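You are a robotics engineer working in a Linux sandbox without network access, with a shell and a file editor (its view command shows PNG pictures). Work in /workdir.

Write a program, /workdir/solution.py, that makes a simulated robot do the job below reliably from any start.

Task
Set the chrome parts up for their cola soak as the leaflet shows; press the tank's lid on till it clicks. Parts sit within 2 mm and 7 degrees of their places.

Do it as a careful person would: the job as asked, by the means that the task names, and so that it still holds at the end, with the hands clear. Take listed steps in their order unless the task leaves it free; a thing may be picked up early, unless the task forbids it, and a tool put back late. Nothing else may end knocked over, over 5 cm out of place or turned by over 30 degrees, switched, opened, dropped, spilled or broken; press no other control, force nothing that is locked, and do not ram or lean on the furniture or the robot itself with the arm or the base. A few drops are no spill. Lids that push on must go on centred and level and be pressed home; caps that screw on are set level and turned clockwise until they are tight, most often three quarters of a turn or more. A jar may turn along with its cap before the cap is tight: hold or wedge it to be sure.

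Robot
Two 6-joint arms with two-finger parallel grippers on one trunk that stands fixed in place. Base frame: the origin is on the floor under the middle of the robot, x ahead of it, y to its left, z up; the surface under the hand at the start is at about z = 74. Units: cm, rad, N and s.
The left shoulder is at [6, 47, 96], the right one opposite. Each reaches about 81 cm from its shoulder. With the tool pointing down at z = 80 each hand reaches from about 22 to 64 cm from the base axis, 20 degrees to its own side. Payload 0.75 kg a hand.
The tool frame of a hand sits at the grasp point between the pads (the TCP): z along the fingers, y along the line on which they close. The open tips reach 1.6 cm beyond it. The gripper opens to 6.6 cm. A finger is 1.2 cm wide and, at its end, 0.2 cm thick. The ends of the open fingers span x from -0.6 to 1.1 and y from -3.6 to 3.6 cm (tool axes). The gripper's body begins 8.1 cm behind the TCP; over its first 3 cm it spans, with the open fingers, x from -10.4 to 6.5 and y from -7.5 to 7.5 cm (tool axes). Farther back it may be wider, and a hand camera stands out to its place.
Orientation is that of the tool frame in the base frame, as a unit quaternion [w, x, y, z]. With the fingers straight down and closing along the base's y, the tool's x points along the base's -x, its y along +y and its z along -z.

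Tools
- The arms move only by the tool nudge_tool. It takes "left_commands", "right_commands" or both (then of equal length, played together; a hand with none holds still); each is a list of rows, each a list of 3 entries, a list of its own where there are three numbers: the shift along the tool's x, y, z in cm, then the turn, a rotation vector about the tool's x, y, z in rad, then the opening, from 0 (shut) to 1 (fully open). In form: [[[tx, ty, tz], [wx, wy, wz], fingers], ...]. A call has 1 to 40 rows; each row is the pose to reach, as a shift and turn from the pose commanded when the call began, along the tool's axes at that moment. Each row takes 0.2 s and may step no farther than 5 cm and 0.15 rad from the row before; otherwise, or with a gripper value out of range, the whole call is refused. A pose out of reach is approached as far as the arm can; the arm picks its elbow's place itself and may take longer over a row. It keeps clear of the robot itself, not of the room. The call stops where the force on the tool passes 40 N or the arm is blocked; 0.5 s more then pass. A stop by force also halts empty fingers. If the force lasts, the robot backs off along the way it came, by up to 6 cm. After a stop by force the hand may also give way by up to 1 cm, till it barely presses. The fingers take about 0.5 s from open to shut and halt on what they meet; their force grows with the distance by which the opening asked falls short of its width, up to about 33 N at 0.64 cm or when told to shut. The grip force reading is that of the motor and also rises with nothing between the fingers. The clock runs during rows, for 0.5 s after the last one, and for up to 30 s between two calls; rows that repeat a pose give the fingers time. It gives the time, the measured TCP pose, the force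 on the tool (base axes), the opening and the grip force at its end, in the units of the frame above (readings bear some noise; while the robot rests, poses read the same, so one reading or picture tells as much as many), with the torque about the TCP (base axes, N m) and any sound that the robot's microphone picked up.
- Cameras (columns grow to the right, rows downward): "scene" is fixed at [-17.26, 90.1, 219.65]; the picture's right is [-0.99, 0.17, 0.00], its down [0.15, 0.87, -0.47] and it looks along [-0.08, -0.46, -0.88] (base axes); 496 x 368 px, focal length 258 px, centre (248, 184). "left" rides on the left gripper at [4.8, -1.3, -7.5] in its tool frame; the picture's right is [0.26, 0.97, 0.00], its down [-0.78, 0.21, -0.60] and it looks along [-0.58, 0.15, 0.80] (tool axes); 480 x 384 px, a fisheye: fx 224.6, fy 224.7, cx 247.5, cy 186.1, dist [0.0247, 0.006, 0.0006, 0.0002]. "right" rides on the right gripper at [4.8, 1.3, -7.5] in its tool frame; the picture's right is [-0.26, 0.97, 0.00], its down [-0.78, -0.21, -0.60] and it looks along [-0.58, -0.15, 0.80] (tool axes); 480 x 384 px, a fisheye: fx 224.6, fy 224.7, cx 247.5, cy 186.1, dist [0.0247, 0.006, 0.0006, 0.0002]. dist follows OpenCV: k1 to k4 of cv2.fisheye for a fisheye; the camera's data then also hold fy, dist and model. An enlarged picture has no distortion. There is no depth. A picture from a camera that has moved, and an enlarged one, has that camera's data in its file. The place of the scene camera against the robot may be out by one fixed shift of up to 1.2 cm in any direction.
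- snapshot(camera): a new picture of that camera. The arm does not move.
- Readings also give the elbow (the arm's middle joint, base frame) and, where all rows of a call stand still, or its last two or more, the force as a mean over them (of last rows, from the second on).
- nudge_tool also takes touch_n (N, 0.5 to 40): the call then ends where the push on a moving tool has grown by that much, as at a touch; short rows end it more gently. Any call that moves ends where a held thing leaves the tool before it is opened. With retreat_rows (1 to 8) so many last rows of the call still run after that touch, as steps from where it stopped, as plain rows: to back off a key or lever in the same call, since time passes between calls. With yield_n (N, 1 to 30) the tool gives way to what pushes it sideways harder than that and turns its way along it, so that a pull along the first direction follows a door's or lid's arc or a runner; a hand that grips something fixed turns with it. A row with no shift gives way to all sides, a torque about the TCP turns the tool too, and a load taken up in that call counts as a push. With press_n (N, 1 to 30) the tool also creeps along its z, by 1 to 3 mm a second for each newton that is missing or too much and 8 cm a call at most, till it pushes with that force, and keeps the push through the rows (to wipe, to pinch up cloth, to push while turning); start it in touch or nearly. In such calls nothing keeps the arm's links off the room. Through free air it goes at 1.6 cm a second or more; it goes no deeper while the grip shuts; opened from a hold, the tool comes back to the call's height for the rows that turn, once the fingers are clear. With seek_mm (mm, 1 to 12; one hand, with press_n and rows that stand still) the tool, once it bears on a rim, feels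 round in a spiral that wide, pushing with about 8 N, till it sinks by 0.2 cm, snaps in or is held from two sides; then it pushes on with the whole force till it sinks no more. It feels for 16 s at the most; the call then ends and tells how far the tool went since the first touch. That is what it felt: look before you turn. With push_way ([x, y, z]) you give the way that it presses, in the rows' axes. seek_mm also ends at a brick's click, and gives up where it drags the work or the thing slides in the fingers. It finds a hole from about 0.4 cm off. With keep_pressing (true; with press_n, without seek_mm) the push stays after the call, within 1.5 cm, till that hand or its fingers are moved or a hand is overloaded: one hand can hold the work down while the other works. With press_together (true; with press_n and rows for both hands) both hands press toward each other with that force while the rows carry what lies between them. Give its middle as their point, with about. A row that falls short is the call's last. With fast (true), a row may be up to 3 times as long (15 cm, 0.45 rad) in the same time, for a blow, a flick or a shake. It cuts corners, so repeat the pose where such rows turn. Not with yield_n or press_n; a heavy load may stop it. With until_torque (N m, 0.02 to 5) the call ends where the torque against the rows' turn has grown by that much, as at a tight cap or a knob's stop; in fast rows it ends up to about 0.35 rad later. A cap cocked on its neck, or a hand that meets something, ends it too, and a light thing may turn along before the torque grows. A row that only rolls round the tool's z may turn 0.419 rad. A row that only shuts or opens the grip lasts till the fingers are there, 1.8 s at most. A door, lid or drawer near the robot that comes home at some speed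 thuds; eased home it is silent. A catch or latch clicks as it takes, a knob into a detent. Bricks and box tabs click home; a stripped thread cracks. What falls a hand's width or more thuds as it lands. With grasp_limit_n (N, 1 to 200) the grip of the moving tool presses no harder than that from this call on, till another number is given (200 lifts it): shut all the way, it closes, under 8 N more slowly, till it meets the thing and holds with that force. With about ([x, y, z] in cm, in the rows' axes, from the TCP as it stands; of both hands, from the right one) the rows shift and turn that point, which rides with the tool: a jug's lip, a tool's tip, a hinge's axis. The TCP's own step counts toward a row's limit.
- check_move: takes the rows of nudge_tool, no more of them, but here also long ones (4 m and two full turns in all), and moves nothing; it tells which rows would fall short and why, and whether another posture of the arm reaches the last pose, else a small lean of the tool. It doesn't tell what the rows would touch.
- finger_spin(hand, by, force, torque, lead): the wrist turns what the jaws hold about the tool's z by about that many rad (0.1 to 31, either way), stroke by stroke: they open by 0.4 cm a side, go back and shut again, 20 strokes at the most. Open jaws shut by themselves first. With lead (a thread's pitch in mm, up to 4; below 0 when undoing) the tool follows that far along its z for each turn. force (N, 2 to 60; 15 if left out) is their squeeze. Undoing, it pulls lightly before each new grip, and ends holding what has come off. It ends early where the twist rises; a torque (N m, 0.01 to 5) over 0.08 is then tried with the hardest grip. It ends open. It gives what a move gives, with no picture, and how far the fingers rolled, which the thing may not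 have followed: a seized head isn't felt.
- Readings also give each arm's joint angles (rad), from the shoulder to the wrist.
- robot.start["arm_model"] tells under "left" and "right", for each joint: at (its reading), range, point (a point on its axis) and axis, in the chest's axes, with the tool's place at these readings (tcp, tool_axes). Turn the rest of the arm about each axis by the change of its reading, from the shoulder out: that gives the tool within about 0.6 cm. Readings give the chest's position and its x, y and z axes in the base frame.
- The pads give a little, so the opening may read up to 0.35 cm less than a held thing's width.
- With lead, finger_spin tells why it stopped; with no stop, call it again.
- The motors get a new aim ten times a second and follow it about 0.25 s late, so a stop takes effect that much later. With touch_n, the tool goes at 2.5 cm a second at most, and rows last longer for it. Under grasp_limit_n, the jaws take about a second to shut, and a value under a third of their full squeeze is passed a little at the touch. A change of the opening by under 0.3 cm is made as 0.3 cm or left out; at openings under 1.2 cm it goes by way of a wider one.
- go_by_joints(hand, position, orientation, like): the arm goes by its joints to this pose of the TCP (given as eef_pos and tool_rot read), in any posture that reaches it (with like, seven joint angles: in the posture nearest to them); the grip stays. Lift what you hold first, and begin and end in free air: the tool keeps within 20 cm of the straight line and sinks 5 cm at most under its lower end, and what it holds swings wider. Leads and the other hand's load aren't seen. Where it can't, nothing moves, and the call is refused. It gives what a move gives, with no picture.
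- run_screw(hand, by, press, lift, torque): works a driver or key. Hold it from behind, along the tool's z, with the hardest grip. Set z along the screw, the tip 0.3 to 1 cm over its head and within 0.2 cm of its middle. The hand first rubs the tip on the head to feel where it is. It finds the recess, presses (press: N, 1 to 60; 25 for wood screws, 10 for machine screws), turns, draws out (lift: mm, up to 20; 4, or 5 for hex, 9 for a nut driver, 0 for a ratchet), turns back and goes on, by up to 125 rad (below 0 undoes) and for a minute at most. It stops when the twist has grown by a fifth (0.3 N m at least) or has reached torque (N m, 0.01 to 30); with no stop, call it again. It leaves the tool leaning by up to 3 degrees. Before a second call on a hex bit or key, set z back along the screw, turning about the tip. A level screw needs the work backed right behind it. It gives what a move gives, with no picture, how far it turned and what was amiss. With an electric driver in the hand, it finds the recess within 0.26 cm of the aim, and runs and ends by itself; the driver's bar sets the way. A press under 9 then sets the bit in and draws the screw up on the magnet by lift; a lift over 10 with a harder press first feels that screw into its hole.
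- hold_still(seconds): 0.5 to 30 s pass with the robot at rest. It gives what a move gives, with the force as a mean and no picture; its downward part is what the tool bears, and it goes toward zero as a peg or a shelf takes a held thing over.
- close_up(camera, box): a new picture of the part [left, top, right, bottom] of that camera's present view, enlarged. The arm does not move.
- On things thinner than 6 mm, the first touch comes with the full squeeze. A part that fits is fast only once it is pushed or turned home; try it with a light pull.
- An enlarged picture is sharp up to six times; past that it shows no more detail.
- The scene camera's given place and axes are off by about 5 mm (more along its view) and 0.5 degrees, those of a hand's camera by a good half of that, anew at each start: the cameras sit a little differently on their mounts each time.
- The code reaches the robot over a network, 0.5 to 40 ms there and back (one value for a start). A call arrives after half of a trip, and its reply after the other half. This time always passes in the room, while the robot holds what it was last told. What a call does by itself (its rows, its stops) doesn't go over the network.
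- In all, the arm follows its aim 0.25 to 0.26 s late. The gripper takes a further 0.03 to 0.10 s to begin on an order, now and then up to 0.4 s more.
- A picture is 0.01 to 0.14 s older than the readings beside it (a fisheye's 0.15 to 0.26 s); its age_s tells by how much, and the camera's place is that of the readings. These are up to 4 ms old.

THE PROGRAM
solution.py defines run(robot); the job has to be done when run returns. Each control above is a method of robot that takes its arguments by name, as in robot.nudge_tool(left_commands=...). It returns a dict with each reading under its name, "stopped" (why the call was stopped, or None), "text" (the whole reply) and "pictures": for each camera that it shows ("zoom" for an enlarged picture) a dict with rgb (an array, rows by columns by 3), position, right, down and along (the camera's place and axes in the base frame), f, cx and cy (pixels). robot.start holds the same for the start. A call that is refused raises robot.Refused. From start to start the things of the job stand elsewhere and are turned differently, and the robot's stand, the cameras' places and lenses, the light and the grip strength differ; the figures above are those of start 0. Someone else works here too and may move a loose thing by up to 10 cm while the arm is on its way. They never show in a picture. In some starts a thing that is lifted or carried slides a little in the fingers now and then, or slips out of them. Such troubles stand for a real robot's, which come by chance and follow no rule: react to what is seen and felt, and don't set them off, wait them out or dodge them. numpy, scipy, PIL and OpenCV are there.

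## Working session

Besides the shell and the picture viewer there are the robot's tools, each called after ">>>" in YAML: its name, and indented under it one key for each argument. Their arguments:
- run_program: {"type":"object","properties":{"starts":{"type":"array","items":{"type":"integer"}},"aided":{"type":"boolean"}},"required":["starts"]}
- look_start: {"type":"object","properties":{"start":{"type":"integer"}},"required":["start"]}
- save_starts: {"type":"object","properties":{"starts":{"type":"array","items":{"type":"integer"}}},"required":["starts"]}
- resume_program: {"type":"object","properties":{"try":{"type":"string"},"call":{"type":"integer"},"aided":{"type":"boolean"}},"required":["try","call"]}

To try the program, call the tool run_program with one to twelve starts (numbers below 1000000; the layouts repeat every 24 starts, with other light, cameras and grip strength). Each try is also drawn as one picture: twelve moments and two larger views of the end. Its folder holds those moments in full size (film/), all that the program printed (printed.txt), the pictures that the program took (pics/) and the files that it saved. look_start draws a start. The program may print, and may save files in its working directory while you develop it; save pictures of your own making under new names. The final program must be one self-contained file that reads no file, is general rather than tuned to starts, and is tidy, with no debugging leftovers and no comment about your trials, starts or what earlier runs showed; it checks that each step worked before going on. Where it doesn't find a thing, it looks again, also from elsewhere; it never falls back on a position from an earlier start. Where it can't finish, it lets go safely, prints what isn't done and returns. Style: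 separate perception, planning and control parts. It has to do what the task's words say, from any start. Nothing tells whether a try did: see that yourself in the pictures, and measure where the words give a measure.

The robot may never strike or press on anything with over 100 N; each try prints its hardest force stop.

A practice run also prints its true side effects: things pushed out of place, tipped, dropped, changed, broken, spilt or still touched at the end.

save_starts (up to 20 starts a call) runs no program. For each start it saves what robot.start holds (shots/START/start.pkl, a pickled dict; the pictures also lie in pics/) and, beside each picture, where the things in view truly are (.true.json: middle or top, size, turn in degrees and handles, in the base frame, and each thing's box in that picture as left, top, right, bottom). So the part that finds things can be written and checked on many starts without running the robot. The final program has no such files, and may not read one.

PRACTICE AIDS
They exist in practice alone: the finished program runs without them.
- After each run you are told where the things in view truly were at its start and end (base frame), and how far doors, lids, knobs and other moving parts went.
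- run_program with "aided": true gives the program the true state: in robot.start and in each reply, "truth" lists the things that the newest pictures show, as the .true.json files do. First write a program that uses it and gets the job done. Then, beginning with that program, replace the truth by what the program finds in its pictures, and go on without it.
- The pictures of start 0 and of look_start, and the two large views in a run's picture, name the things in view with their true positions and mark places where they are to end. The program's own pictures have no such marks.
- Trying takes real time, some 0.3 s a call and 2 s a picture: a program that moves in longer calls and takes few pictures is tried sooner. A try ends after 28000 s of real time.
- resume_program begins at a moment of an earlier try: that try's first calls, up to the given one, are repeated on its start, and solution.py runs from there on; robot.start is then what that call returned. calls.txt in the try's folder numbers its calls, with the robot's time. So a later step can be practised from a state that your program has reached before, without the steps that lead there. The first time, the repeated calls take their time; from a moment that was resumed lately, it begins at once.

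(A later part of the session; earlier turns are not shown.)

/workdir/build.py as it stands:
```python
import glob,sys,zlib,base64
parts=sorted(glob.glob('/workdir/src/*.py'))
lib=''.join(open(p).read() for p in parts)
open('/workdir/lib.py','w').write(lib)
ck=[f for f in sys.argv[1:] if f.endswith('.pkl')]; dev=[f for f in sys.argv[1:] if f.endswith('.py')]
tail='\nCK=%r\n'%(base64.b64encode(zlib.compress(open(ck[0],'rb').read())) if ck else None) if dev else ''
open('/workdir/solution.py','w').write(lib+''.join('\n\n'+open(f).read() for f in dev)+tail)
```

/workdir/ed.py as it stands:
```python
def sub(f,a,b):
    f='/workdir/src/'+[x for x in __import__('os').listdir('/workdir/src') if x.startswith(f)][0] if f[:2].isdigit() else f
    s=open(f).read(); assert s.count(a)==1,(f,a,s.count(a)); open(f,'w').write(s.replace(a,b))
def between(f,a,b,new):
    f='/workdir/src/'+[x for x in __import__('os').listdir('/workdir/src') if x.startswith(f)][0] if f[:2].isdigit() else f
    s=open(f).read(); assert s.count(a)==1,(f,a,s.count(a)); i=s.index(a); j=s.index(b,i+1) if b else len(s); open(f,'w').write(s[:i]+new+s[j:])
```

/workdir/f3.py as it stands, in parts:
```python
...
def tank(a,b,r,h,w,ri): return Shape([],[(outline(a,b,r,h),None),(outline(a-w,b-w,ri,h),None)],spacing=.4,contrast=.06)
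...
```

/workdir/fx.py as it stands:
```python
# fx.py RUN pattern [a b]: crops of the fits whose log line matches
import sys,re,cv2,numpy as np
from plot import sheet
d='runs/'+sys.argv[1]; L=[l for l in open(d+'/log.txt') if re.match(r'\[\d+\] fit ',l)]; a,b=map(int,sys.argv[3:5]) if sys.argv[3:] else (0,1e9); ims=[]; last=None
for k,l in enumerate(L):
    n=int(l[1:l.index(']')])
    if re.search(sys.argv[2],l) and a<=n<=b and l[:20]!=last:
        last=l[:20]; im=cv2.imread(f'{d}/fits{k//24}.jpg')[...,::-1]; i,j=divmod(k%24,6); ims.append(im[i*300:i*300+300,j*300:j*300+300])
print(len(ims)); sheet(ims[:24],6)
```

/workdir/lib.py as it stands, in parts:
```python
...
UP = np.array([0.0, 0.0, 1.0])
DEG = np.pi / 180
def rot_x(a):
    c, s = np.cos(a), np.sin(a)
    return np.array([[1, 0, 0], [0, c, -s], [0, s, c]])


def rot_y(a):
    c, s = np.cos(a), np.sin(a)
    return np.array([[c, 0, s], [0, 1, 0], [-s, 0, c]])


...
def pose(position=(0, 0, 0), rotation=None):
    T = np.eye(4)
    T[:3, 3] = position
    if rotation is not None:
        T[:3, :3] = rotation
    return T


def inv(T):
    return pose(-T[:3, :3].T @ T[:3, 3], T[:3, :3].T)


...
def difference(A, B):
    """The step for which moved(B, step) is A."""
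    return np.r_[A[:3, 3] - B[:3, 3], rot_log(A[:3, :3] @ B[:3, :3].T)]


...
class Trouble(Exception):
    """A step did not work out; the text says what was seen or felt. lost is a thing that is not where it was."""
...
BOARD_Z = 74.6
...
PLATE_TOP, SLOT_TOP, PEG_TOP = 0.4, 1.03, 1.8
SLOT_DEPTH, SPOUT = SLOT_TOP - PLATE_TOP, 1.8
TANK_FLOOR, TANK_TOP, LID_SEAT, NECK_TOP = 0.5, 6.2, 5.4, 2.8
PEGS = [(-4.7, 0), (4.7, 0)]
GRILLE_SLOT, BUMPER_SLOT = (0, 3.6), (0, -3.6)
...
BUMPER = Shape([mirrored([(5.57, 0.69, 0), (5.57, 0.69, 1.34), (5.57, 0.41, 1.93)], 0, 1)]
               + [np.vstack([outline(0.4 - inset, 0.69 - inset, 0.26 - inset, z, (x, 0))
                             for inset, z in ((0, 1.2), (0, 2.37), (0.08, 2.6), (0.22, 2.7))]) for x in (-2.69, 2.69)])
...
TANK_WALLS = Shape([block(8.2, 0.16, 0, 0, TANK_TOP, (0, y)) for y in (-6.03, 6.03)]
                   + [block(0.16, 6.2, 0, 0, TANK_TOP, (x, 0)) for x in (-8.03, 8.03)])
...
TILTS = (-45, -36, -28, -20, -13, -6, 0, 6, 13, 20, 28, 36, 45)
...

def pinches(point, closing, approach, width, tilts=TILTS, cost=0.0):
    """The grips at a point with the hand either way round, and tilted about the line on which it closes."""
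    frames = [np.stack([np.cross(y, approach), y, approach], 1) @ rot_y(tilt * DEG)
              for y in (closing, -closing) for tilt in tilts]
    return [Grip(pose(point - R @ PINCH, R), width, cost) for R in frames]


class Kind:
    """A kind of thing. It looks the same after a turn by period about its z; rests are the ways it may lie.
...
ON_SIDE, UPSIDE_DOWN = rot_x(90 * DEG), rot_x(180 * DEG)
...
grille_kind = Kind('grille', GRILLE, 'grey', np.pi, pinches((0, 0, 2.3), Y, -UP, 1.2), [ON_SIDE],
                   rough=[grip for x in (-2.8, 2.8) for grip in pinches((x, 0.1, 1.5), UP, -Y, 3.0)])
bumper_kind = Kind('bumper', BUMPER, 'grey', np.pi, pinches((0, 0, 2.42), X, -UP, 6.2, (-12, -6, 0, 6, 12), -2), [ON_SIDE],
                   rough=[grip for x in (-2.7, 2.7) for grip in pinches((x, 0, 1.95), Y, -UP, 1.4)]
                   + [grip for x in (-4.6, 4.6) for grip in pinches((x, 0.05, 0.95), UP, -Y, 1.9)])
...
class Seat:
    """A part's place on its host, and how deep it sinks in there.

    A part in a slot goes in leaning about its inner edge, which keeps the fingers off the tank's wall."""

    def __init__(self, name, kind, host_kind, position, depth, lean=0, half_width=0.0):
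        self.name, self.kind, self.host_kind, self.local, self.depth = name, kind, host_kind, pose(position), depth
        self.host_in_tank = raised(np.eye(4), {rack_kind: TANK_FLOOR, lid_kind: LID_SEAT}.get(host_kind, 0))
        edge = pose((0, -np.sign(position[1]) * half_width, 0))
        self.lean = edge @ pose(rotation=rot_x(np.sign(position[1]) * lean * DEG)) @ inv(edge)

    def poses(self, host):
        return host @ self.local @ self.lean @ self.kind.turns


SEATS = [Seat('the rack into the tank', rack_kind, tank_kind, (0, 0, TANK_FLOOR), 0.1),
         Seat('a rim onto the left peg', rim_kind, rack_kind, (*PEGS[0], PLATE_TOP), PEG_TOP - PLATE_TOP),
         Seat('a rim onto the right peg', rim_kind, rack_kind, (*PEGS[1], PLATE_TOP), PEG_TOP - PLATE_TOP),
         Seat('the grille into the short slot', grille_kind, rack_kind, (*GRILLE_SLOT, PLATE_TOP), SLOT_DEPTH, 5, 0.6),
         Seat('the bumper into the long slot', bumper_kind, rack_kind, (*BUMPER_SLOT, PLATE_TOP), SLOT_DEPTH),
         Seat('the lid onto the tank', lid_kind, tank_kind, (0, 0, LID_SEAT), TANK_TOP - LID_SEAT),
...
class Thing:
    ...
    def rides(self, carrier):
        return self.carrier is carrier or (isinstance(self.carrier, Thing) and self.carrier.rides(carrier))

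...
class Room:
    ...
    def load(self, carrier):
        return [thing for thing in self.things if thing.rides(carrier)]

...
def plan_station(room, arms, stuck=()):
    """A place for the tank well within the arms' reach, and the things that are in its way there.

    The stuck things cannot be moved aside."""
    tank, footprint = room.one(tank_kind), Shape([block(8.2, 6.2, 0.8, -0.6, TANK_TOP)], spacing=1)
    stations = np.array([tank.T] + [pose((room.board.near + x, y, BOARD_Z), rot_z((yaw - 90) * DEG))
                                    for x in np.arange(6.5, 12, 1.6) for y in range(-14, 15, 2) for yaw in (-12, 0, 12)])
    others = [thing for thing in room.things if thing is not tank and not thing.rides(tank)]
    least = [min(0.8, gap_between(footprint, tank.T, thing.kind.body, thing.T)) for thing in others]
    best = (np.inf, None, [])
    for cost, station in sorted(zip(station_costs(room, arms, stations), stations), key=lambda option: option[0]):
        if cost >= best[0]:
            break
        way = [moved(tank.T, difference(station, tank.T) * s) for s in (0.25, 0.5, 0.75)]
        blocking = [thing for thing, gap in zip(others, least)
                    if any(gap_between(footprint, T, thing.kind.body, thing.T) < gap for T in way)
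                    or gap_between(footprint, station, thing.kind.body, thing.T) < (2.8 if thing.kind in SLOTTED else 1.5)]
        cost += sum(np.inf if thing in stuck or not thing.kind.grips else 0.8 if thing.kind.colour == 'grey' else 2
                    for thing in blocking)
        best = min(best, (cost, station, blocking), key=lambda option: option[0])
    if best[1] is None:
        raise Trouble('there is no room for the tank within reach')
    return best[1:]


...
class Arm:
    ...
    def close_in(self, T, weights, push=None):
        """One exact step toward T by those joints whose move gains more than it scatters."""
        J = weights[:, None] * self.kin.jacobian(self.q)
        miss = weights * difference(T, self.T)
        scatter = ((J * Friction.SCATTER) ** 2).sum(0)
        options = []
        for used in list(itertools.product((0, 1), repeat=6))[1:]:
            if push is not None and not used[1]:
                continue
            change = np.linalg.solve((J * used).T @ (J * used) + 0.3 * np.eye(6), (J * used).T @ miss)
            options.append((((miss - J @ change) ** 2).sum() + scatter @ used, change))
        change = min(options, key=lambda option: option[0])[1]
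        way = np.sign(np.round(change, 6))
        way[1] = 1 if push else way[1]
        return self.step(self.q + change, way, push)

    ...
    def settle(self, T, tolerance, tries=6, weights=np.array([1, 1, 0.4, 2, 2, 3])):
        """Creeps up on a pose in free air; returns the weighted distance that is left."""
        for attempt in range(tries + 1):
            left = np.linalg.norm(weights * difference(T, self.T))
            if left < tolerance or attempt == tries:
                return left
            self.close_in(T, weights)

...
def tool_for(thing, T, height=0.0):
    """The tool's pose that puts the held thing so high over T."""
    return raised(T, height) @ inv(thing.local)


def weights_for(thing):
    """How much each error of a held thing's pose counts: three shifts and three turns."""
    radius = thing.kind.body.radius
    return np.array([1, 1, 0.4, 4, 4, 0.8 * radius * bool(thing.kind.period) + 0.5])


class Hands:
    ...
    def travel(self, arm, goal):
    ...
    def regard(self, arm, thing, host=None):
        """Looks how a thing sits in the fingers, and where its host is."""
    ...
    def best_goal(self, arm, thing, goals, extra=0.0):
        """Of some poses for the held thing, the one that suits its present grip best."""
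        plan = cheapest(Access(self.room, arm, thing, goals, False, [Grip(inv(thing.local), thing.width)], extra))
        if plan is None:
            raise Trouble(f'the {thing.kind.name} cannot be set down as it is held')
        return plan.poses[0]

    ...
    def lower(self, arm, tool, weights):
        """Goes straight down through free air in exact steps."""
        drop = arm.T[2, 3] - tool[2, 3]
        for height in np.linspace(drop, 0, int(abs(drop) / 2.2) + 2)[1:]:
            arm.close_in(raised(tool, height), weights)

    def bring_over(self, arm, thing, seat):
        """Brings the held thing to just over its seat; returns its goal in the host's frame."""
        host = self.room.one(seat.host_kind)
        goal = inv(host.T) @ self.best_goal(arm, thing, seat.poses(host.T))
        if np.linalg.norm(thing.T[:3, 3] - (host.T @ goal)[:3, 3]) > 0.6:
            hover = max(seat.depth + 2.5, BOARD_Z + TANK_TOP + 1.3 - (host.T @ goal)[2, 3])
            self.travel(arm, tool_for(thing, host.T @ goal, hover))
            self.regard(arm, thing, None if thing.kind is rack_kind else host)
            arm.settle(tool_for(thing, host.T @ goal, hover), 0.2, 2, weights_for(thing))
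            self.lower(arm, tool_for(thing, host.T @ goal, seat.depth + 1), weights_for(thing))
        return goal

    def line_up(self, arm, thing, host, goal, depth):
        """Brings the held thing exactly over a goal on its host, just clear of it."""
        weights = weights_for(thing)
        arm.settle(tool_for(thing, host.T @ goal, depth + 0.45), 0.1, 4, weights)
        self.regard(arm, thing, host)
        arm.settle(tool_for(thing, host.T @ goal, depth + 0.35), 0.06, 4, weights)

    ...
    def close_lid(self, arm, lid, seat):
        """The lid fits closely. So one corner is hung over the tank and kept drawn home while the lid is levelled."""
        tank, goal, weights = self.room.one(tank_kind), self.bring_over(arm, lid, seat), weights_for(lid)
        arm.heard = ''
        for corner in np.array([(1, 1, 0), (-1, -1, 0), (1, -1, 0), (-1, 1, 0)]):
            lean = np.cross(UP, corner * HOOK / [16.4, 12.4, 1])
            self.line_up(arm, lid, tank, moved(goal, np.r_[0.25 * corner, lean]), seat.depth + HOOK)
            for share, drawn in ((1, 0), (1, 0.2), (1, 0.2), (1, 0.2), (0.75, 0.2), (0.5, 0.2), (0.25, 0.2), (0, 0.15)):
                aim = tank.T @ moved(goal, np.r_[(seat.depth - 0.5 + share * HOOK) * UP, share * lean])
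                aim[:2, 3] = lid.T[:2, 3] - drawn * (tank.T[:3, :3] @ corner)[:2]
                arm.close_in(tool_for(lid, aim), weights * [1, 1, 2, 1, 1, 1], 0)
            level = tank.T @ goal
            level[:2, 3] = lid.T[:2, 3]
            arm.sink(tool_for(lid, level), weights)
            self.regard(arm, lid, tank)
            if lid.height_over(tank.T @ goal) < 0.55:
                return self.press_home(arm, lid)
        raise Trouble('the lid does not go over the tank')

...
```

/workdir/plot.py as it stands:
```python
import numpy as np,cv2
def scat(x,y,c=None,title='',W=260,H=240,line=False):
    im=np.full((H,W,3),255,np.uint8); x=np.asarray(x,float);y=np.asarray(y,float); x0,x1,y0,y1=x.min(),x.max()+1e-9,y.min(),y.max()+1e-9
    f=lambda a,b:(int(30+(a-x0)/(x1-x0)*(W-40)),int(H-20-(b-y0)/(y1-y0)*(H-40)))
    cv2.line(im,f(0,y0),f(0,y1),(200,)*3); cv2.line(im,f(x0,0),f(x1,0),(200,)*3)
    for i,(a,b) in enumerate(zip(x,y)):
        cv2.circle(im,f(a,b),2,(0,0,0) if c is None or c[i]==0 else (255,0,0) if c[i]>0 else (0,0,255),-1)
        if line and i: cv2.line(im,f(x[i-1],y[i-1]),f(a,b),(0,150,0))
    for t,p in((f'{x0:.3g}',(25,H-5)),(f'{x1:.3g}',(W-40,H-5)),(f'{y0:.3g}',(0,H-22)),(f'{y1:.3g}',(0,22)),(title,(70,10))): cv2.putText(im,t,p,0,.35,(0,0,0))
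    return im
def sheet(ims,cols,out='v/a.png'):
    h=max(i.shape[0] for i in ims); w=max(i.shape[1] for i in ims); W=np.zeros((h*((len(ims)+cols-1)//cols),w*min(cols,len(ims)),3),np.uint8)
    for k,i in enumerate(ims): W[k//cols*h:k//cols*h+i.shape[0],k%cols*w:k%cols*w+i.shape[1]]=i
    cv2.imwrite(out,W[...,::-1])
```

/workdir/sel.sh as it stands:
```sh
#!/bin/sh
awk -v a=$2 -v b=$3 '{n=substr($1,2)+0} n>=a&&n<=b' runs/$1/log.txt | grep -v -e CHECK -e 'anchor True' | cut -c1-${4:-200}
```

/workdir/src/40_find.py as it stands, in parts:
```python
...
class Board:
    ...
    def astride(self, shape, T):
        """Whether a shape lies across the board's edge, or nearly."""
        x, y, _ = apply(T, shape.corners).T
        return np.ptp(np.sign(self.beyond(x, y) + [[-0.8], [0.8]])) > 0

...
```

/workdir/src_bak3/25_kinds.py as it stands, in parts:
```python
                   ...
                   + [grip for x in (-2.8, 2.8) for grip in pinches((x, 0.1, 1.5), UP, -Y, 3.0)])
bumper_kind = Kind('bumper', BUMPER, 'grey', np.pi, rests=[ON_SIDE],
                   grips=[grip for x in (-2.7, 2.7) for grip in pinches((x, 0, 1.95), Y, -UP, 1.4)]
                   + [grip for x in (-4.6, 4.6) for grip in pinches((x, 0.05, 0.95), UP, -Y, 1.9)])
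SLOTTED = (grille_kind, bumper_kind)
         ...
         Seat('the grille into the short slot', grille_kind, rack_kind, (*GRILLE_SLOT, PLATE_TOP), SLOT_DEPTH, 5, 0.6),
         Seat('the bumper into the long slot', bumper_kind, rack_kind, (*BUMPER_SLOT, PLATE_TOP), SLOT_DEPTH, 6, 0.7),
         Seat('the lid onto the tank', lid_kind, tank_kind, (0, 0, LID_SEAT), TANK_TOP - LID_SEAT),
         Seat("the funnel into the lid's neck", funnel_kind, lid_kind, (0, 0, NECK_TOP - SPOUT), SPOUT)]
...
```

View /workdir/runs/027_start6/film.png

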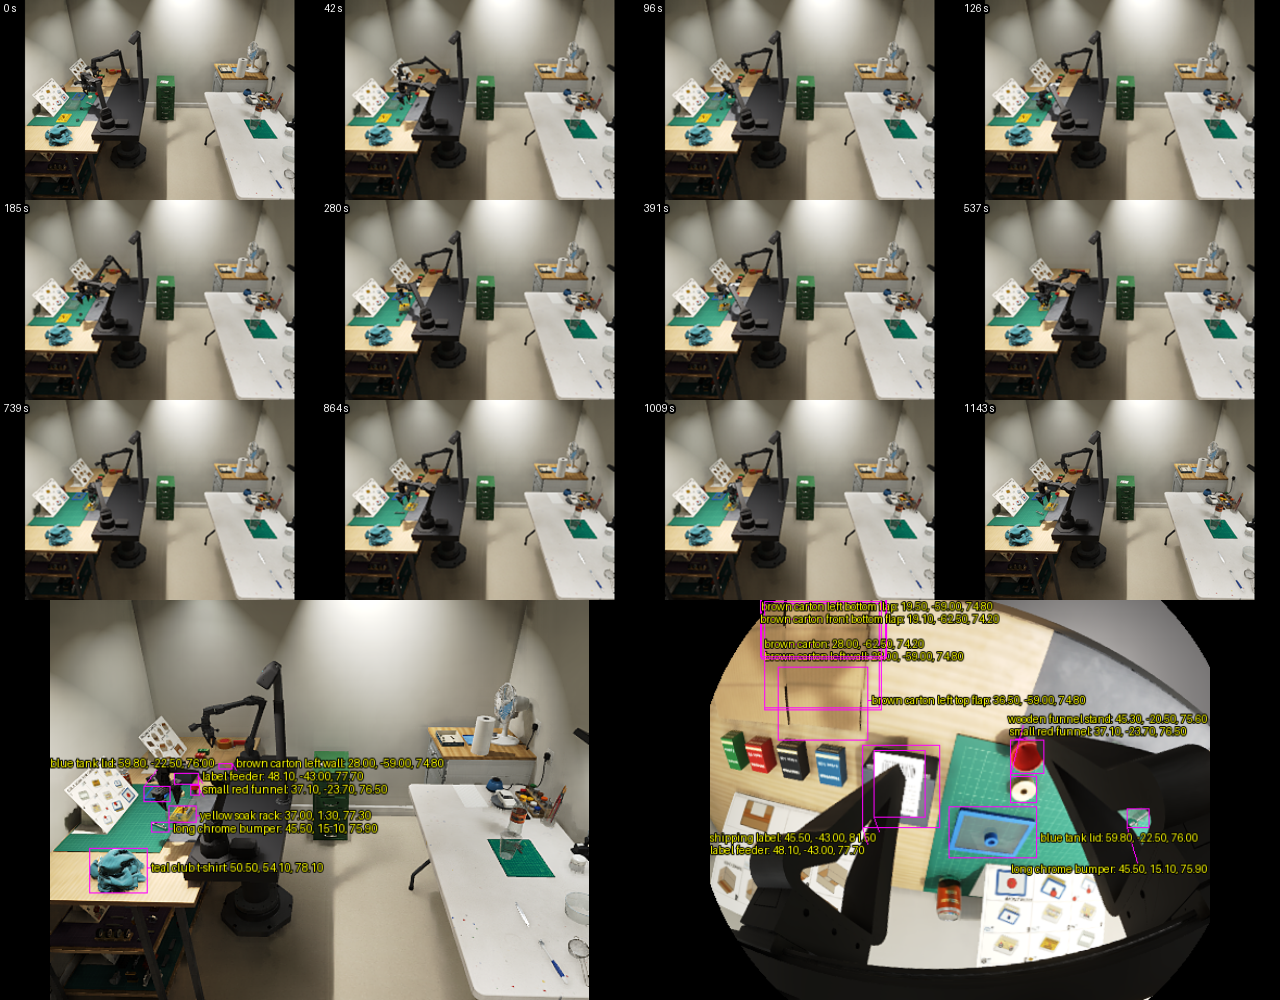

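```bash
cd /workdir && ./sel.sh 027_start6 417 527 210 | grep -v -e settle; python3 fx.py 027_start6 'bumper|rack' 425 527
```

```text
[417] fit bumper q0.41 seen 49 (-0.4 1.1 -0.0 mm; 0.1 -0.0 -0.2 deg)
[417] STATE ack(0.23 -0.04 0.59 -1/0) rim(4.70 0.02 0.42 -0/1) rim(-4.69 0.00 0.41 -0/0) lle(0.03 3.65 0.43 180/0)
[417] pick right bumper 3.2 tilt 6
[423] fit bumper q0.42 seen 49 (-0.2 0.2 0.0 mm; 0.1 -0.4 -0.1 deg)
[423] fit bumper q0.42 seen 49 (-0.2 0.2 0.0 mm; 0.1 -0.4 -0.1 deg)
[429] insert right bumper bumper 
[435] fit bumper held q0.55 seen 31 (1.0 0.5 0.9 mm; 0.7 -1.9 -0.1 deg)
[435] fit bumper held q0.58 seen 31 (0.5 0.6 2.0 mm; 1.3 -2.5 0.2 deg)
[436] fit rack q0.40 seen 129 (0.2 0.4 0.4 mm; 0.2 -0.3 0.1 deg)
[445] anchor False (0.0 0.0 0.0 mm; 0.0 0.0 0.0 deg)
[446] fit bumper held q0.50 seen 31 (-0.3 0.3 0.3 mm; 0.4 0.1 0.0 deg)
[446] fit bumper held q0.50 seen 31 (-0.5 0.3 0.7 mm; 0.4 -0.0 0.0 deg)
[446] fit rack q0.27 seen 112 (-0.8 -0.2 0.2 mm; 0.3 -0.3 0.3 deg)
[453] sunk 0.47 -0.0 -0.6 5.2 | -0.2 -0.4 5.0 | -0.1 -0.2 4.7 p2.6 F8
[456] fit bumper held q0.52 seen 20 (-0.0 0.2 0.0 mm; 0.4 -0.2 0.2 deg)
[456] fit bumper held q0.52 seen 20 (0.1 0.2 0.1 mm; 0.5 -0.7 0.2 deg)
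[456] fit rack q0.28 seen 113 (-2.4 0.5 0.2 mm; 0.2 -0.4 0.7 deg)
[456] height bumper 0.64 (0.8 -1.1 4.9 mm; -1.1 -1.4 -0.2 deg)
[462] anchor False (0.0 0.0 0.0 mm; 0.0 0.0 0.0 deg)
[463] fit bumper held q0.55 seen 31 (-0.0 0.3 0.2 mm; 0.5 -0.1 0.2 deg)
[463] fit bumper held q0.55 seen 31 (-0.1 0.3 0.3 mm; 0.4 -0.2 0.2 deg)
[463] fit rack q0.30 seen 113 (-0.5 -0.4 0.1 mm; 0.3 -0.4 0.2 deg)
[473] sunk -0.04 0.3 0.1 6.3 | 0.5 -0.0 4.4 | -0.5 -0.5 0.4 | -0.1 0.3 -0.2 | 0.1 0.5 -0.2 | 0.2 0.6 -0.4 p2.6 F7
[475] anchor False (0.0 0.0 0.0 mm; 0.0 0.0 0.0 deg)
[476] fit bumper held q0.42 seen 20 (-0.2 -0.1 0.1 mm; -0.5 2.0 0.0 deg)
[476] fit bumper held q0.55 seen 19 (-2.4 -0.6 0.7 mm; -1.9 7.9 -0.0 deg)
[476] fit rack q0.32 seen 103 (-0.6 -0.4 0.0 mm; 0.2 -0.4 -0.2 deg)
[476] height bumper 0.15 (-1.4 0.2 0.4 mm; -2.0 7.6 -0.0 deg)
[476] release right bumper rack
[481] STATE ack(0.15 -0.44 0.50 0/0) rim(4.70 0.02 0.42 -0/1) rim(-4.69 0.00 0.41 -0/0) lle(0.03 3.65 0.43 180/0) per(0.00 -3.60 0.40 180/0)
[481] check_load
[493] fit tank q0.63 seen 188 (-0.0 0.1 0.0 mm; 0.0 0.1 -0.0 deg)
[493] fit rack q0.49 seen 285 (2.4 -0.3 0.5 mm; -0.2 -0.0 -0.5 deg)
[493] fit rim q0.67 seen 43 (0.1 0.1 0.2 mm; 0.0 -0.1 0.0 deg)
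[493] fit rim q0.67 seen 43 (0.1 0.1 0.2 mm; 0.1 -0.1 0.0 deg)
[493] fit rim q0.56 seen 47 (-0.0 0.0 0.2 mm; -0.1 0.0 0.0 deg)
[493] fit rim q0.56 seen 47 (-0.1 -0.0 0.2 mm; -0.3 0.1 0.0 deg)
[493] fit grille q0.38 seen 36 (-0.3 -0.4 -0.1 mm; 0.1 -0.7 0.9 deg)
[493] fit grille q0.41 seen 35 (0.9 -0.7 0.3 mm; -0.9 -3.4 0.4 deg)
[493] fit bumper q0.43 seen 70 (0.1 0.8 0.5 mm; -0.4 0.9 0.2 deg)
[493] fit bumper q0.50 seen 69 (-0.8 1.2 2.8 mm; 0.4 3.5 0.3 deg)
[493] height rim 0.06 (0.2 0.1 0.4 mm; 0.0 -0.6 -0.0 deg)
[493] height rim 0.04 (0.0 -0.0 0.3 mm; -0.1 -0.1 0.0 deg)
[493] height grille 0.04 (0.3 -0.6 0.2 mm; 0.4 0.5 -179.3 deg)
[493] height bumper 0.45 (-0.8 1.2 2.8 mm; -6.0 0.8 -179.7 deg)
[493] STATE ack(0.23 -0.21 0.55 -0/0) rim(4.69 0.03 0.44 -0/1) rim(-4.70 -0.00 0.43 -0/0) lle(0.07 3.62 0.42 -179/1)
[493] pick left bumper 3.9 tilt 4
[498] anchor False (0.0 0.0 0.0 mm; 0.0 0.0 0.0 deg)
[499] fit bumper q0.39 seen 37 (0.5 0.6 -0.1 mm; 0.1 -0.1 -0.4 deg)
[499] fit bumper q0.39 seen 37 (0.5 0.6 -0.1 mm; 0.1 -0.1 -0.5 deg)
[507] insert left bumper bumper 
[513] anchor False (0.0 0.0 0.0 mm; 0.0 0.0 0.0 deg)
[514] fit bumper held q0.58 seen 33 (0.2 0.4 -0.7 mm; 0.9 -0.8 -1.6 deg)
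[514] fit bumper held q0.61 seen 33 (0.5 0.8 -1.9 mm; 1.4 -0.5 -1.4 deg)
[514] fit rack q0.07 seen 88 (2.8 -1.3 0.1 mm; -0.1 0.0 0.1 deg)
[514] put_away left bumper
[522] sunk 0.33 0.8 -0.5 4.3 | -0.2 0.2 3.4 | 0.1 0.1 3.1 | 0.5 -0.4 3.3 p2.6 F6
[522] release left bumper
[527] take_stock
15
```

View /workdir/v/a.png

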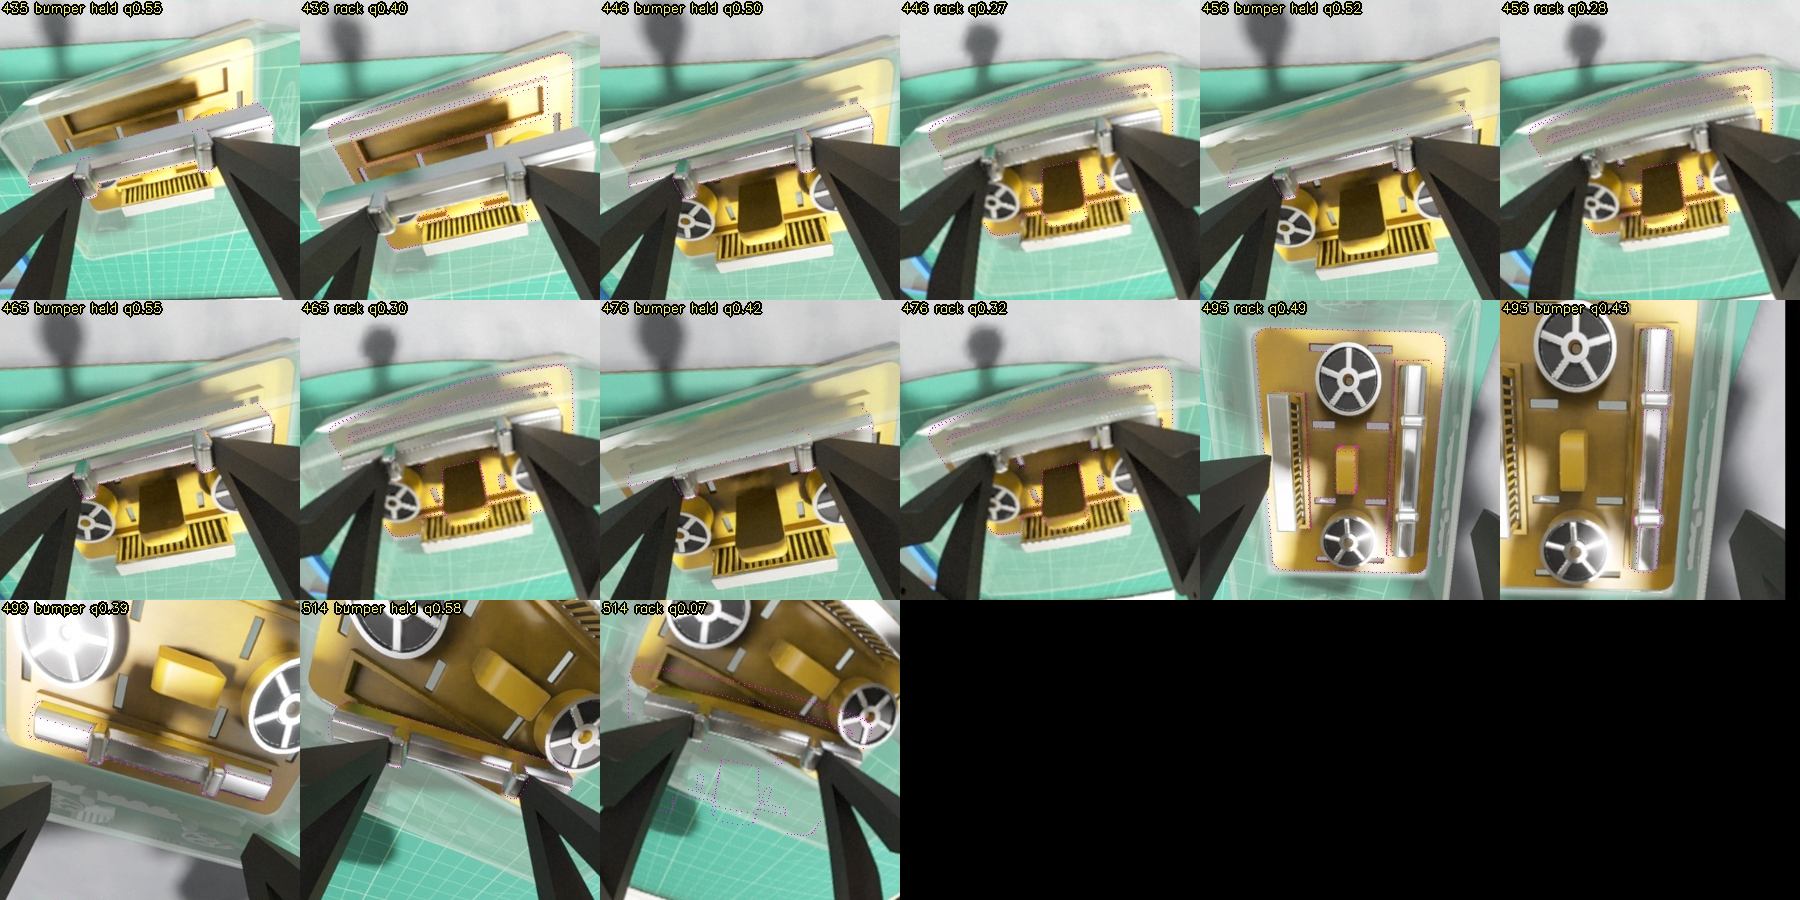

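```bash
cd /workdir && cat > q10.py <<'EOF'
import pickle,sys,numpy as np
np.set_printoptions(precision=2,suppress=True,linewidth=200)
R=pickle.load(open(f'runs/{sys.argv[1]}/rec.pkl','rb'))['rec']
for n in range(int(sys.argv[2]),int(sys.argv[3])):
    name,k,rep=R[n]
    side=k.get('hand') or ('left' if 'left_commands' in k else 'right' if 'right_commands' in k else None)
    if not side or not rep: print(n,name); continue
    c=k.get(side+'_commands')
    print(n,name,side,rep[side+'_eef_pos'],rep[side+'_force'],rep[side+'_opening'],'roll',rep[side+'_joint angles'][6],len(c) if c else '')
    if c and len(sys.argv)>4: print('   ',' '.join('%.1f/%.0f'%(r[0][2],r[1][2]*57.3) for r in c))
EOF
python3 q10.py 027_start6 503 513 v
```

```text
503 go_by_joints left [40.74, 1.13, 79.13] [4.5, -5.3, -1.1] 6.6 roll -2.087 
504 go_by_joints left [40.72, 1.04, 79.23] [-2.9, 3.6, -0.8] 6.6 roll -2.087 
505 go_by_joints left [40.7, 1.15, 79.08] [-1.5, 1.6, -0.9] 6.6 roll -2.087 
506 nudge_tool left [40.66, 1.14, 79.21] [-3.8, 3.3, -0.9] 6.1 roll -2.087 3
    0.0/0 0.0/0 0.0/0
507 go_by_joints left [41.08, 0.92, 80.06] [2.4, -3.4, -0.7] 6.1 roll 1.042 
508 go_by_joints left [41.09, 0.93, 80.1] [-1.2, 1.2, -1.3] 6.1 roll 1.054 
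509 go_by_joints left [41.09, 0.92, 80.11] [0.8, 0.1, 0.4] 6.1 roll 1.059 
510 go_by_joints left [41.1, 0.91, 80.1] [0.9, -0.2, -0.3] 6.1 roll 1.066 
511 hold_still
512 snapshot
```

```bash
cd /workdir && n=$(grep "\] close_lid" runs/027_start2/log.txt | head -1 | tr -d '[]' | cut -d' ' -f1); ./sel.sh 027_start2 $n 605 190 | grep -v -e anchor | awk '!(/lid held/ && prev ~ /lid held/){print} {prev=$0}'; grep -e "\] height" runs/027_start2/log.txt | cut -c1-90 | grep -v -e rim -e lid
```

```text
[511] close_lid right lid lid
[516] fit lid held q0.65 seen 79 (1.0 -0.2 0.2 mm; -0.1 -0.5 -0.3 deg)
[517] fit rack q0.38 seen 57 (-0.7 0.2 0.1 mm; 0.1 0.0 -0.0 deg)
[517] settle 0 0.19 (1.4 -1.0 -1.5 mm; -0.2 -0.5 -0.4 deg)
[520] settle 2 0.07 (-0.6 -0.4 0.1 mm; -0.1 -0.1 -0.2 deg)
[522] fit lid held q0.61 seen 79 (0.2 -0.5 0.0 mm; -0.3 -0.2 -0.4 deg)
[523] fit rack q0.39 seen 57 (0.6 -0.4 -0.4 mm; -0.1 0.0 0.0 deg)
[527] settle 4 0.31 (1.0 2.5 3.5 mm; 0.1 -0.8 0.1 deg)
[528] pushed (1.1 0.1 0.8 mm; 0.1 -0.4 -0.1 deg) at [44.85  2.63 83.78] [0.5 0.8 0.2]
[529] pushed (0.2 -1.0 -1.8 mm; -0.3 0.1 0.3 deg) at [44.68  2.69 83.52] [-3.  -6.7  2.4]
[530] pushed (2.2 -1.9 0.2 mm; 0.0 0.2 -0.0 deg) at [44.7   2.68 83.71] [ 3.1  2.1 -3.1]
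[531] pushed (3.0 -1.7 0.2 mm; 0.1 -0.1 -0.3 deg) at [44.77  2.72 83.71] [-0.4 -1.5  1.1]
[532] pushed (2.7 -1.5 0.1 mm; 0.0 -0.1 -0.0 deg) at [44.78  2.77 83.53] [-1.5 -2.3  1.5]
[533] pushed (2.2 -1.8 0.6 mm; -0.2 -0.2 0.1 deg) at [44.75  2.77 83.4 ] [-1.3 -2.3  2.1]
[534] pushed (2.2 -1.3 1.1 mm; -0.4 -0.4 0.4 deg) at [44.72  2.83 83.26] [-1.4 -2.8  2.5]
[535] pushed (2.1 -0.9 1.5 mm; -0.0 -0.2 0.4 deg) at [44.73  2.86 83.11] [-2.9 -4.8  3.9]
[537] sunk 0.42 0.1 0.0 4.4 | 0.2 0.2 4.2 p2.6 F9
[539] fit lid held q0.62 seen 79 (-1.3 -0.7 0.1 mm; -1.0 3.9 -1.1 deg)
[540] fit rack q0.42 seen 63 (-0.0 0.0 -0.1 mm; 0.0 -0.1 0.0 deg)
[540] height lid 0.90 (5.4 1.4 4.4 mm; -0.7 3.6 -0.5 deg)
[543] settle 3 0.08 (0.4 0.7 -0.0 mm; 0.0 0.0 0.1 deg)
[545] fit lid held q0.66 seen 80 (-0.7 -0.2 -0.0 mm; 0.9 2.1 -1.2 deg)
[546] fit rack q0.38 seen 57 (-0.6 -0.7 0.0 mm; -0.0 0.0 -0.6 deg)
[550] settle 4 0.07 (0.1 0.7 -0.2 mm; 0.2 0.1 0.0 deg)
[551] pushed (0.2 0.3 0.2 mm; 0.3 -0.1 -0.1 deg) at [43.62  3.01 83.52] [0.6 1.2 1.4]
[552] pushed (-1.2 0.6 -1.6 mm; 0.1 0.3 0.2 deg) at [43.71  2.9  83.35] [-2.  -2.4  0.4]
[553] pushed (-0.6 1.3 1.5 mm; 0.3 -0.0 0.0 deg) at [43.88  2.85 83.65] [ 3.9  6.  -3.5]
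[554] pushed (-2.5 2.6 0.3 mm; 0.4 0.1 0.3 deg) at [43.87  2.99 83.52] [-1.3 -0.6  1.4]
[555] pushed (-2.1 0.8 0.3 mm; -0.2 -0.0 0.3 deg) at [43.94  2.9  83.37] [ 2.3  4.1 -2.3]
[556] pushed (-1.8 1.7 -0.1 mm; -0.1 -0.1 0.7 deg) at [44.02  2.9  83.17] [ 0.8 -1.2  2.3]
[557] pushed (-2.5 1.8 1.2 mm; -0.5 -0.3 0.8 deg) at [44.04  2.9  83.13] [-3.4 -1.4  5.5]
[558] pushed (-2.1 1.6 1.6 mm; -0.7 -0.7 1.1 deg) at [44.05  2.93 83.02] [-3.5 -1.5  6.6]
[560] sunk 0.41 -0.6 0.3 4.3 | -0.6 0.4 4.1 p2.6 F5
[562] fit lid held q0.63 seen 80 (-0.4 -0.7 0.3 mm; -0.9 1.7 -2.3 deg)
[563] fit rack q0.41 seen 62 (0.1 0.0 0.0 mm; -0.0 0.0 -0.0 deg)
[563] height lid 0.89 (0.4 2.8 4.8 mm; -2.5 -0.5 -0.0 deg)
[567] settle 4 0.12 (-0.0 0.9 0.3 mm; -0.2 -0.9 -0.3 deg)
[569] fit lid held q0.66 seen 81 (-0.2 -0.7 -0.1 mm; -0.6 1.1 -2.3 deg)
[570] fit rack q0.28 seen 40 (-2.8 -3.3 -0.0 mm; -0.1 0.0 -0.5 deg)
[572] settle 2 0.04 (0.1 -0.3 0.5 mm; -0.2 0.1 0.1 deg)
[573] pushed (0.0 0.1 -1.6 mm; 0.1 -0.1 -0.0 deg) at [43.42  1.81 83.25] [-1.9 -3.2  1.5]
[574] pushed (-0.1 0.8 -0.9 mm; 0.2 -0.2 0.1 deg) at [43.58  2.09 83.32] [0.1 1.3 1.2]
[575] pushed (-0.7 -1.8 -3.0 mm; -0.2 0.2 0.1 deg) at [43.66  2.18 83.09] [-5.2 -7.7  3.6]
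[576] pushed (-1.3 -1.9 -3.9 mm; -0.6 0.1 0.1 deg) at [43.7   2.21 83.01] [-5.8 -7.4  2.3]
[577] pushed (-1.1 -2.1 -4.8 mm; -0.5 0.3 0.1 deg) at [43.74  2.26 82.76] [-4.4 -7.2  0.5]
[578] pushed (-1.6 -2.3 -4.1 mm; -0.2 0.3 0.2 deg) at [43.74  2.28 82.67] [-5.5 -9.8  2.5]
[579] pushed (-1.0 -1.5 -2.5 mm; -0.4 0.3 0.1 deg) at [43.81  2.38 82.67] [ -6.2 -10.    2.2]
[580] pushed (-0.9 -1.1 -0.5 mm; -0.2 0.2 0.1 deg) at [43.86  2.46 82.72] [ -6.4 -11.3   4.5]
[582] sunk 0.21 -0.3 0.8 2.3 | -0.3 0.7 2.1 p2.6 F6
[584] fit lid held q0.61 seen 80 (-0.2 -0.6 0.1 mm; -0.7 1.1 -2.4 deg)
[585] fit rack q0.38 seen 61 (0.7 1.3 0.1 mm; -0.0 -0.0 -0.3 deg)
[585] height lid 0.41 (0.6 0.6 2.4 mm; -0.9 0.3 -0.1 deg)
[588] TEXT heard: snap
[588] pressed 0.5 0.9 1.9 p6.0 F10 | 0.5 0.6 1.4 p10.0 F13 | 0.2 0.2 0.4 p14.0 F16
[588] release right lid tank
[596] fit rack q0.31 seen 110 (-0.1 -0.1 -0.1 mm; -0.1 -0.0 -0.0 deg)
[597] fit lid q0.62 seen 93 (0.3 -0.2 0.4 mm; 0.3 -0.0 0.0 deg)
[597] STATE ack(0.06 -0.01 0.59 -0/0) lid(0.03 0.02 5.44 -180/0) rim(-4.69 0.01 0.40 0/1) rim(4.71 0.01 0.39 -180/1) lle(0.02 3.49 0.40 -0/3) per(-0.02 -3.62 0.35 0/1)
[597] pick left funnel 0.4 tilt 22
[603] fit funnel q0.83 seen 33 (-1.7 -0.7 1.1 mm; -1.0 2.1 -0.0 deg)
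[603] fit funnel q0.83 seen 33 (-1.9 -0.7 1.0 mm; -1.1 2.3 -0.0 deg)
[605] settle 0 0.05 (-0.0 -0.0 -1.3 mm; -0.1 0.0 -0.2 deg)
[205] height rack 0.11 (-0.2 -0.3 0.6 mm; 0.2 0.2 -0.4 deg)
[381] height grille 0.06 (0.3 0.1 0.4 mm; -0.3 -0.1 -0.1 deg)
[397] height grille 0.03 (0.4 -0.2 0.1 mm; 0.1 0.4 0.1 deg)
[439] height bumper 0.07 (-0.7 -0.2 0.6 mm; -0.1 0.4 0.3 deg)
[455] height grille 0.02 (-1.0 -0.2 -0.2 mm; -0.5 3.4 0.1 deg)
[455] height bumper 0.01 (-0.2 0.4 -0.3 mm; -0.4 0.9 0.1 deg)
[482] height rack 0.08 (-0.1 -0.7 -0.2 mm; -0.6 0.3 -0.3 deg)
[498] height grille 0.04 (-1.0 -0.4 -0.0 mm; -0.3 3.1 -0.0 deg)
[498] height bumper -0.03 (-0.2 0.2 -0.5 mm; -0.1 1.1 0.3 deg)
[643] height funnel 0.13 (0.4 0.2 0.9 mm; 0.8 0.0 2.7 deg)
```

```bash
cd /workdir && grep -l seek *.py *.md runs/*/calls.txt 2>/dev/null | head
```

```text
(no output)
```

```bash
cd /workdir && cat > e4.py <<'EOF'
from ed import *
between('80','        goal = inv(host.T) @ self.best_goal(arm, thing, seat.poses(host.T))','    def line_up','''        for goal in seat.poses(np.eye(4)):
            step = difference(host.T @ goal, thing.T)
            if np.linalg.norm(step[:3]) < 1.2 and np.linalg.norm(step[3:]) < 0.2:
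                return goal
        goal = inv(host.T) @ self.best_goal(arm, thing, seat.poses(host.T))
        hover = max(seat.depth + 2.5, BOARD_Z + TANK_TOP + 1.3 - (host.T @ goal)[2, 3])
        self.travel(arm, tool_for(thing, host.T @ goal, hover))
        self.regard(arm, thing, None if thing.kind is rack_kind else host)
        arm.settle(tool_for(thing, host.T @ goal, hover), 0.2, 2, weights_for(thing))
        self.lower(arm, tool_for(thing, host.T @ goal, seat.depth + 1), weights_for(thing))
        return goal

''')
sub('80',"((1, 0), (1, 0.2), (1, 0.2), (1, 0.2), (0.75, 0.2), (0.5, 0.2), (0.25, 0.2), (0, 0.15))","((1, 0), (1, 0.3), (1, 0.45), (1, 0.45), (0.75, 0.45), (0.5, 0.45), (0.25, 0.45), (0, 0.4))")
sub('70','''        miss = weights * difference(T, self.T)
''','''        miss = difference(T, self.T)
        if np.linalg.norm(miss[:3]) > 6 or np.linalg.norm(miss[3:]) > 0.6:
            raise Trouble(f'the {self.side} hand is far from where it should be')
        miss *= weights
''')
sub('25','''def pinches(point, closing, approach, width, tilts=TILTS, cost=0.0):''','''def pinches(point, closing, approach, width, tilts=TILTS, cost=0.0, ways=(1, -1)):''')
sub('25','''    frames = [np.stack([np.cross(y, approach), y, approach], 1) @ rot_y(tilt * DEG)
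              for y in (closing, -closing) for tilt in tilts]''','''    frames = [np.stack([way * np.cross(closing, approach), way * closing, approach], 1) @ rot_y(tilt * DEG)
              for way in ways for tilt in tilts]''')
sub('25',"bumper_kind = Kind('bumper', BUMPER, 'grey', np.pi, pinches((0, 0, 2.42), X, -UP, 6.2, (-12, -6, 0, 6, 12), -2), [ON_SIDE],\n",
 "bumper_kind = Kind('bumper', BUMPER, 'grey', np.pi, rests=[ON_SIDE],\n                   seating=pinches((0, 0, 2.42), X, -UP, 6.2, range(-15, 16, 5), cost=-2, ways=[1]),\n")
sub('25','''    A part in a slot goes in leaning about its inner edge, which keeps the fingers off the tank's wall."""

    def __init__(self, name, kind, host_kind, position, depth, lean=0, half_width=0.0):
        self.name, self.kind, self.host_kind, self.local, self.depth = name, kind, host_kind, pose(position), depth
''','''    entries are the part's poses as it goes in, relative to its place."""

    def __init__(self, name, kind, host_kind, position, depth, entries=None):
        self.name, self.kind, self.host_kind, self.local, self.depth = name, kind, host_kind, pose(position), depth
        self.entries = kind.turns if entries is None else entries
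''')
between('25','        edge = pose(','SEATS = [','''
    def poses(self, host):
        return host @ self.local @ self.entries


# The grille goes in leaning about its inner edge, which keeps the fingers off the tank's wall.
# The bumper goes in one way round, so that the hand's camera is over the tank and not behind its wall.
GRILLE_LEAN = pose((0, -0.6, 0), rot_x(5 * DEG)) @ pose((0, 0.6, 0))
''')
sub('25',"SLOT_DEPTH, 5, 0.6),","SLOT_DEPTH,\n              GRILLE_LEAN @ grille_kind.turns),")
sub('25',"(*BUMPER_SLOT, PLATE_TOP), SLOT_DEPTH),","(*BUMPER_SLOT, PLATE_TOP), SLOT_DEPTH,\n              bumper_kind.turns[:1]),")
sub('65','''    others = [thing for thing in room.things if thing is not tank and not thing.rides(tank)]
''','''    stations = stations[1:] if room.board.astride(TANK_WALLS, tank.T) else stations
    others = [thing for thing in room.things if thing is not tank and not thing.rides(tank)]
''')
EOF
python3 e4.py && python3 build.py && grep -n "def astride" -A8 src/40_find.py; (python3 p1.py 0 1 2 3 4 5 6 7 8 9 10 11 > /tmp/a.txt 2>&1 &  python3 p1.py 12 13 14 15 16 17 18 19 20 21 22 23 > /tmp/b.txt 2>&1; wait; cat /tmp/a.txt /tmp/b.txt | cut -c1-300)
```

```text
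155:    def astride(self, shape, T):
156-        """Whether a shape lies across the board's edge, or nearly."""
157-        x, y, _ = apply(T, shape.corners).T
158-        return np.ptp(np.sign(self.beyond(x, y) + [[-0.8], [0.8]])) > 0
159-
160-    def rested(self, shape, T):
161-        """T lowered and tilted till the shape rests on the ground, over the board's edge as the case may be."""
162-        points = apply(T, np.vstack([shape.corners, shape.points]))
163-        arms = points[:, :2] - apply(T, shape.middle)[:2]
0 st(44,8,12) | rac l1.6 rim l0.5 rim l0.6 gri l0.3 >bum r0.9(31,-5) bum l1.0 lid r3.5 fun r1.2 5s
1 >gri r1.0(31,-5) st(44,2,12) | rac l1.0 rim l0.7 rim l1.1 gri l0.8 >bum r0.6(45,-15) bum r3.0 lid r1.1 fun r0.5 5s
2 >bum l0.9(31,8) >rim l0.9(41,18) st(44,4,12) | >rac l3.2(59,15) rac l2.4 rim l0.5 rim l0.8 gri l0.6 bum l0.4 lid r1.8 fun l0.3 4s
3 >fun l1.0(31,8) >rac l2.4(31,28) st(44,10,12) | rac l0.3 rim l0.5 rim l0.5 >gri r1.1(33,-5) gri l0.5 >bum r1.1(31,-5) bum l1.0 lid r4.0 fun l0.2 7s
4 >bum r0.9(49,-12) st(44,2,12) | rac l0.4 rim l0.7 rim l1.1 gri l1.3 >bum r0.5(49,-12) bum r3.1 lid r1.2 fun r0.5 5s
5 >gri l0.9(43,18) st(44,2,12) | rac l1.2 rim l0.8 rim l1.0 gri l0.7 >bum r0.5(45,-15) bum r3.1 lid r1.2 fun r1.1 4s
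6 >rim l0.9(45,20) >bum l1.3(29,8) st(44,4,0) | rac l0.4 rim l0.5 rim l0.8 gri l0.7 bum l0.3 lid r2.3 fun r0.6 4s
7 st(48,8,12) | rac l0.4 rim l0.5 rim l2.3 gri l0.4 >bum r1.2(31,-8) bum l3.0 lid r2.9 fun l0.2 4s
8 >bum r0.9(33,-12) >gri r1.1(43,-32) st(44,-6,12) | rac l1.1 >rim l1.4(31,8) rim r0.5 >rim l2.1(31,10) rim r1.4 gri r0.5 bum r0.3 lid r0.6 fun r0.2 7s
9 >fun l0.8(41,20) >gri r1.3(31,-5) st(44,4,-12) | rac l2.6 rim l0.6 rim l0.7 gri l0.9 >bum l3.3(handover r [41. -6. 92.])(29,-5) bum l0.6 lid r1.4 fun l0.2 7s
10 >rac l1.1(31,22) >fun l1.1(45,20) st(44,2,12) | rac l0.2 rim l0.7 rim l1.4 gri l1.2 >bum r1.0(39,-18) bum r3.1 lid r1.1 fun l0.3 6s
11 >gri l0.8(41,20) >rim r1.3(33,-2) st(44,4,12) | rac l1.0 rim l0.5 rim l1.0 gri l0.6 >bum r1.0(31,-5) bum l1.3 lid r1.7 fun r0.6 6s
12 >gri l0.6(45,20) >bum l0.9(31,2) >rac l2.8(59,18) st(44,4,12) | rac l1.1 rim l0.5 rim l0.7 gri l0.6 bum l0.4 lid r2.1 fun r1.6 5s
13 >gri r0.8(39,-15) >rim l1.5(49,15) st(46,0,-12) | rac l1.2 rim l2.2 >rim l1.1(47,25) rim l3.3 gri r1.4 >bum l0.9(57,20) bum l2.4 lid r1.3 fun r0.5 6s
14 >bum r1.1(31,-2) >gri r1.5(45,-15) st(44,0,-12) | rac l0.9 rim l1.2 rim l2.9 gri r1.3 bum l1.6 lid r1.2 fun r0.4 5s
15 >gri l0.7(39,18) >fun r1.2(31,0) st(44,2,12) | rac l0.2 rim l0.8 rim l1.0 gri l0.8 >bum r1.0(35,-15) bum r3.1 lid r1.1 fun l0.4 5s
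16 >gri l0.9(31,12) >rim r1.1(35,-2) >rac l4.0(59,20) st(44,10,12) | rac l1.2 rim l0.5 rim l0.6 gri l0.3 >bum r1.3(29,-5) bum l0.6 lid r2.6 fun l0.8 6s
17 >bum l1.0(31,5) st(48,6,-12) | rac l0.6 rim l0.8 rim l1.1 gri l3.4 bum l0.3 lid r3.3 fun l0.3 5s
18 >gri r0.9(39,-22) >rim r1.6(31,-10) st(44,0,-12) | rac l2.4 rim l1.3 rim r0.9 gri r1.3 bum l1.6 lid r1.5 fun l0.4 5s
19 >rim l0.7(41,20) st(44,6,12) | rac l2.6 rim l0.5 rim l0.8 gri l0.3 bum l0.5 lid r1.8 fun l0.2 3s
20 >gri l0.8(45,20) >rim r1.5(31,5) st(44,2,12) | rac l0.2 rim l0.7 rim l1.1 gri l0.8 bum l1.3 lid r1.2 fun r0.5 4s
21 >gri l0.5(39,20) >rac r1.7(29,0) st(44,4,12) | rac l0.2 rim l0.5 rim l0.8 gri l0.6 >bum r1.2(31,-5) bum l1.3 lid r2.1 fun r0.6 5s
22 >bum l1.0(39,28) st(44,6,0) | rac l0.3 rim l0.5 rim l0.5 gri l0.3 bum l0.3 lid r2.5 fun r1.4 3s
23 >gri r1.0(31,-10) >rim r1.2(27,-2) st(44,-8,-12) | rac r1.5 rim r0.5 >rim l1.4(31,8) rim r0.5 gri r0.3 bum r0.3 lid r0.4 fun r0.2 4s
```

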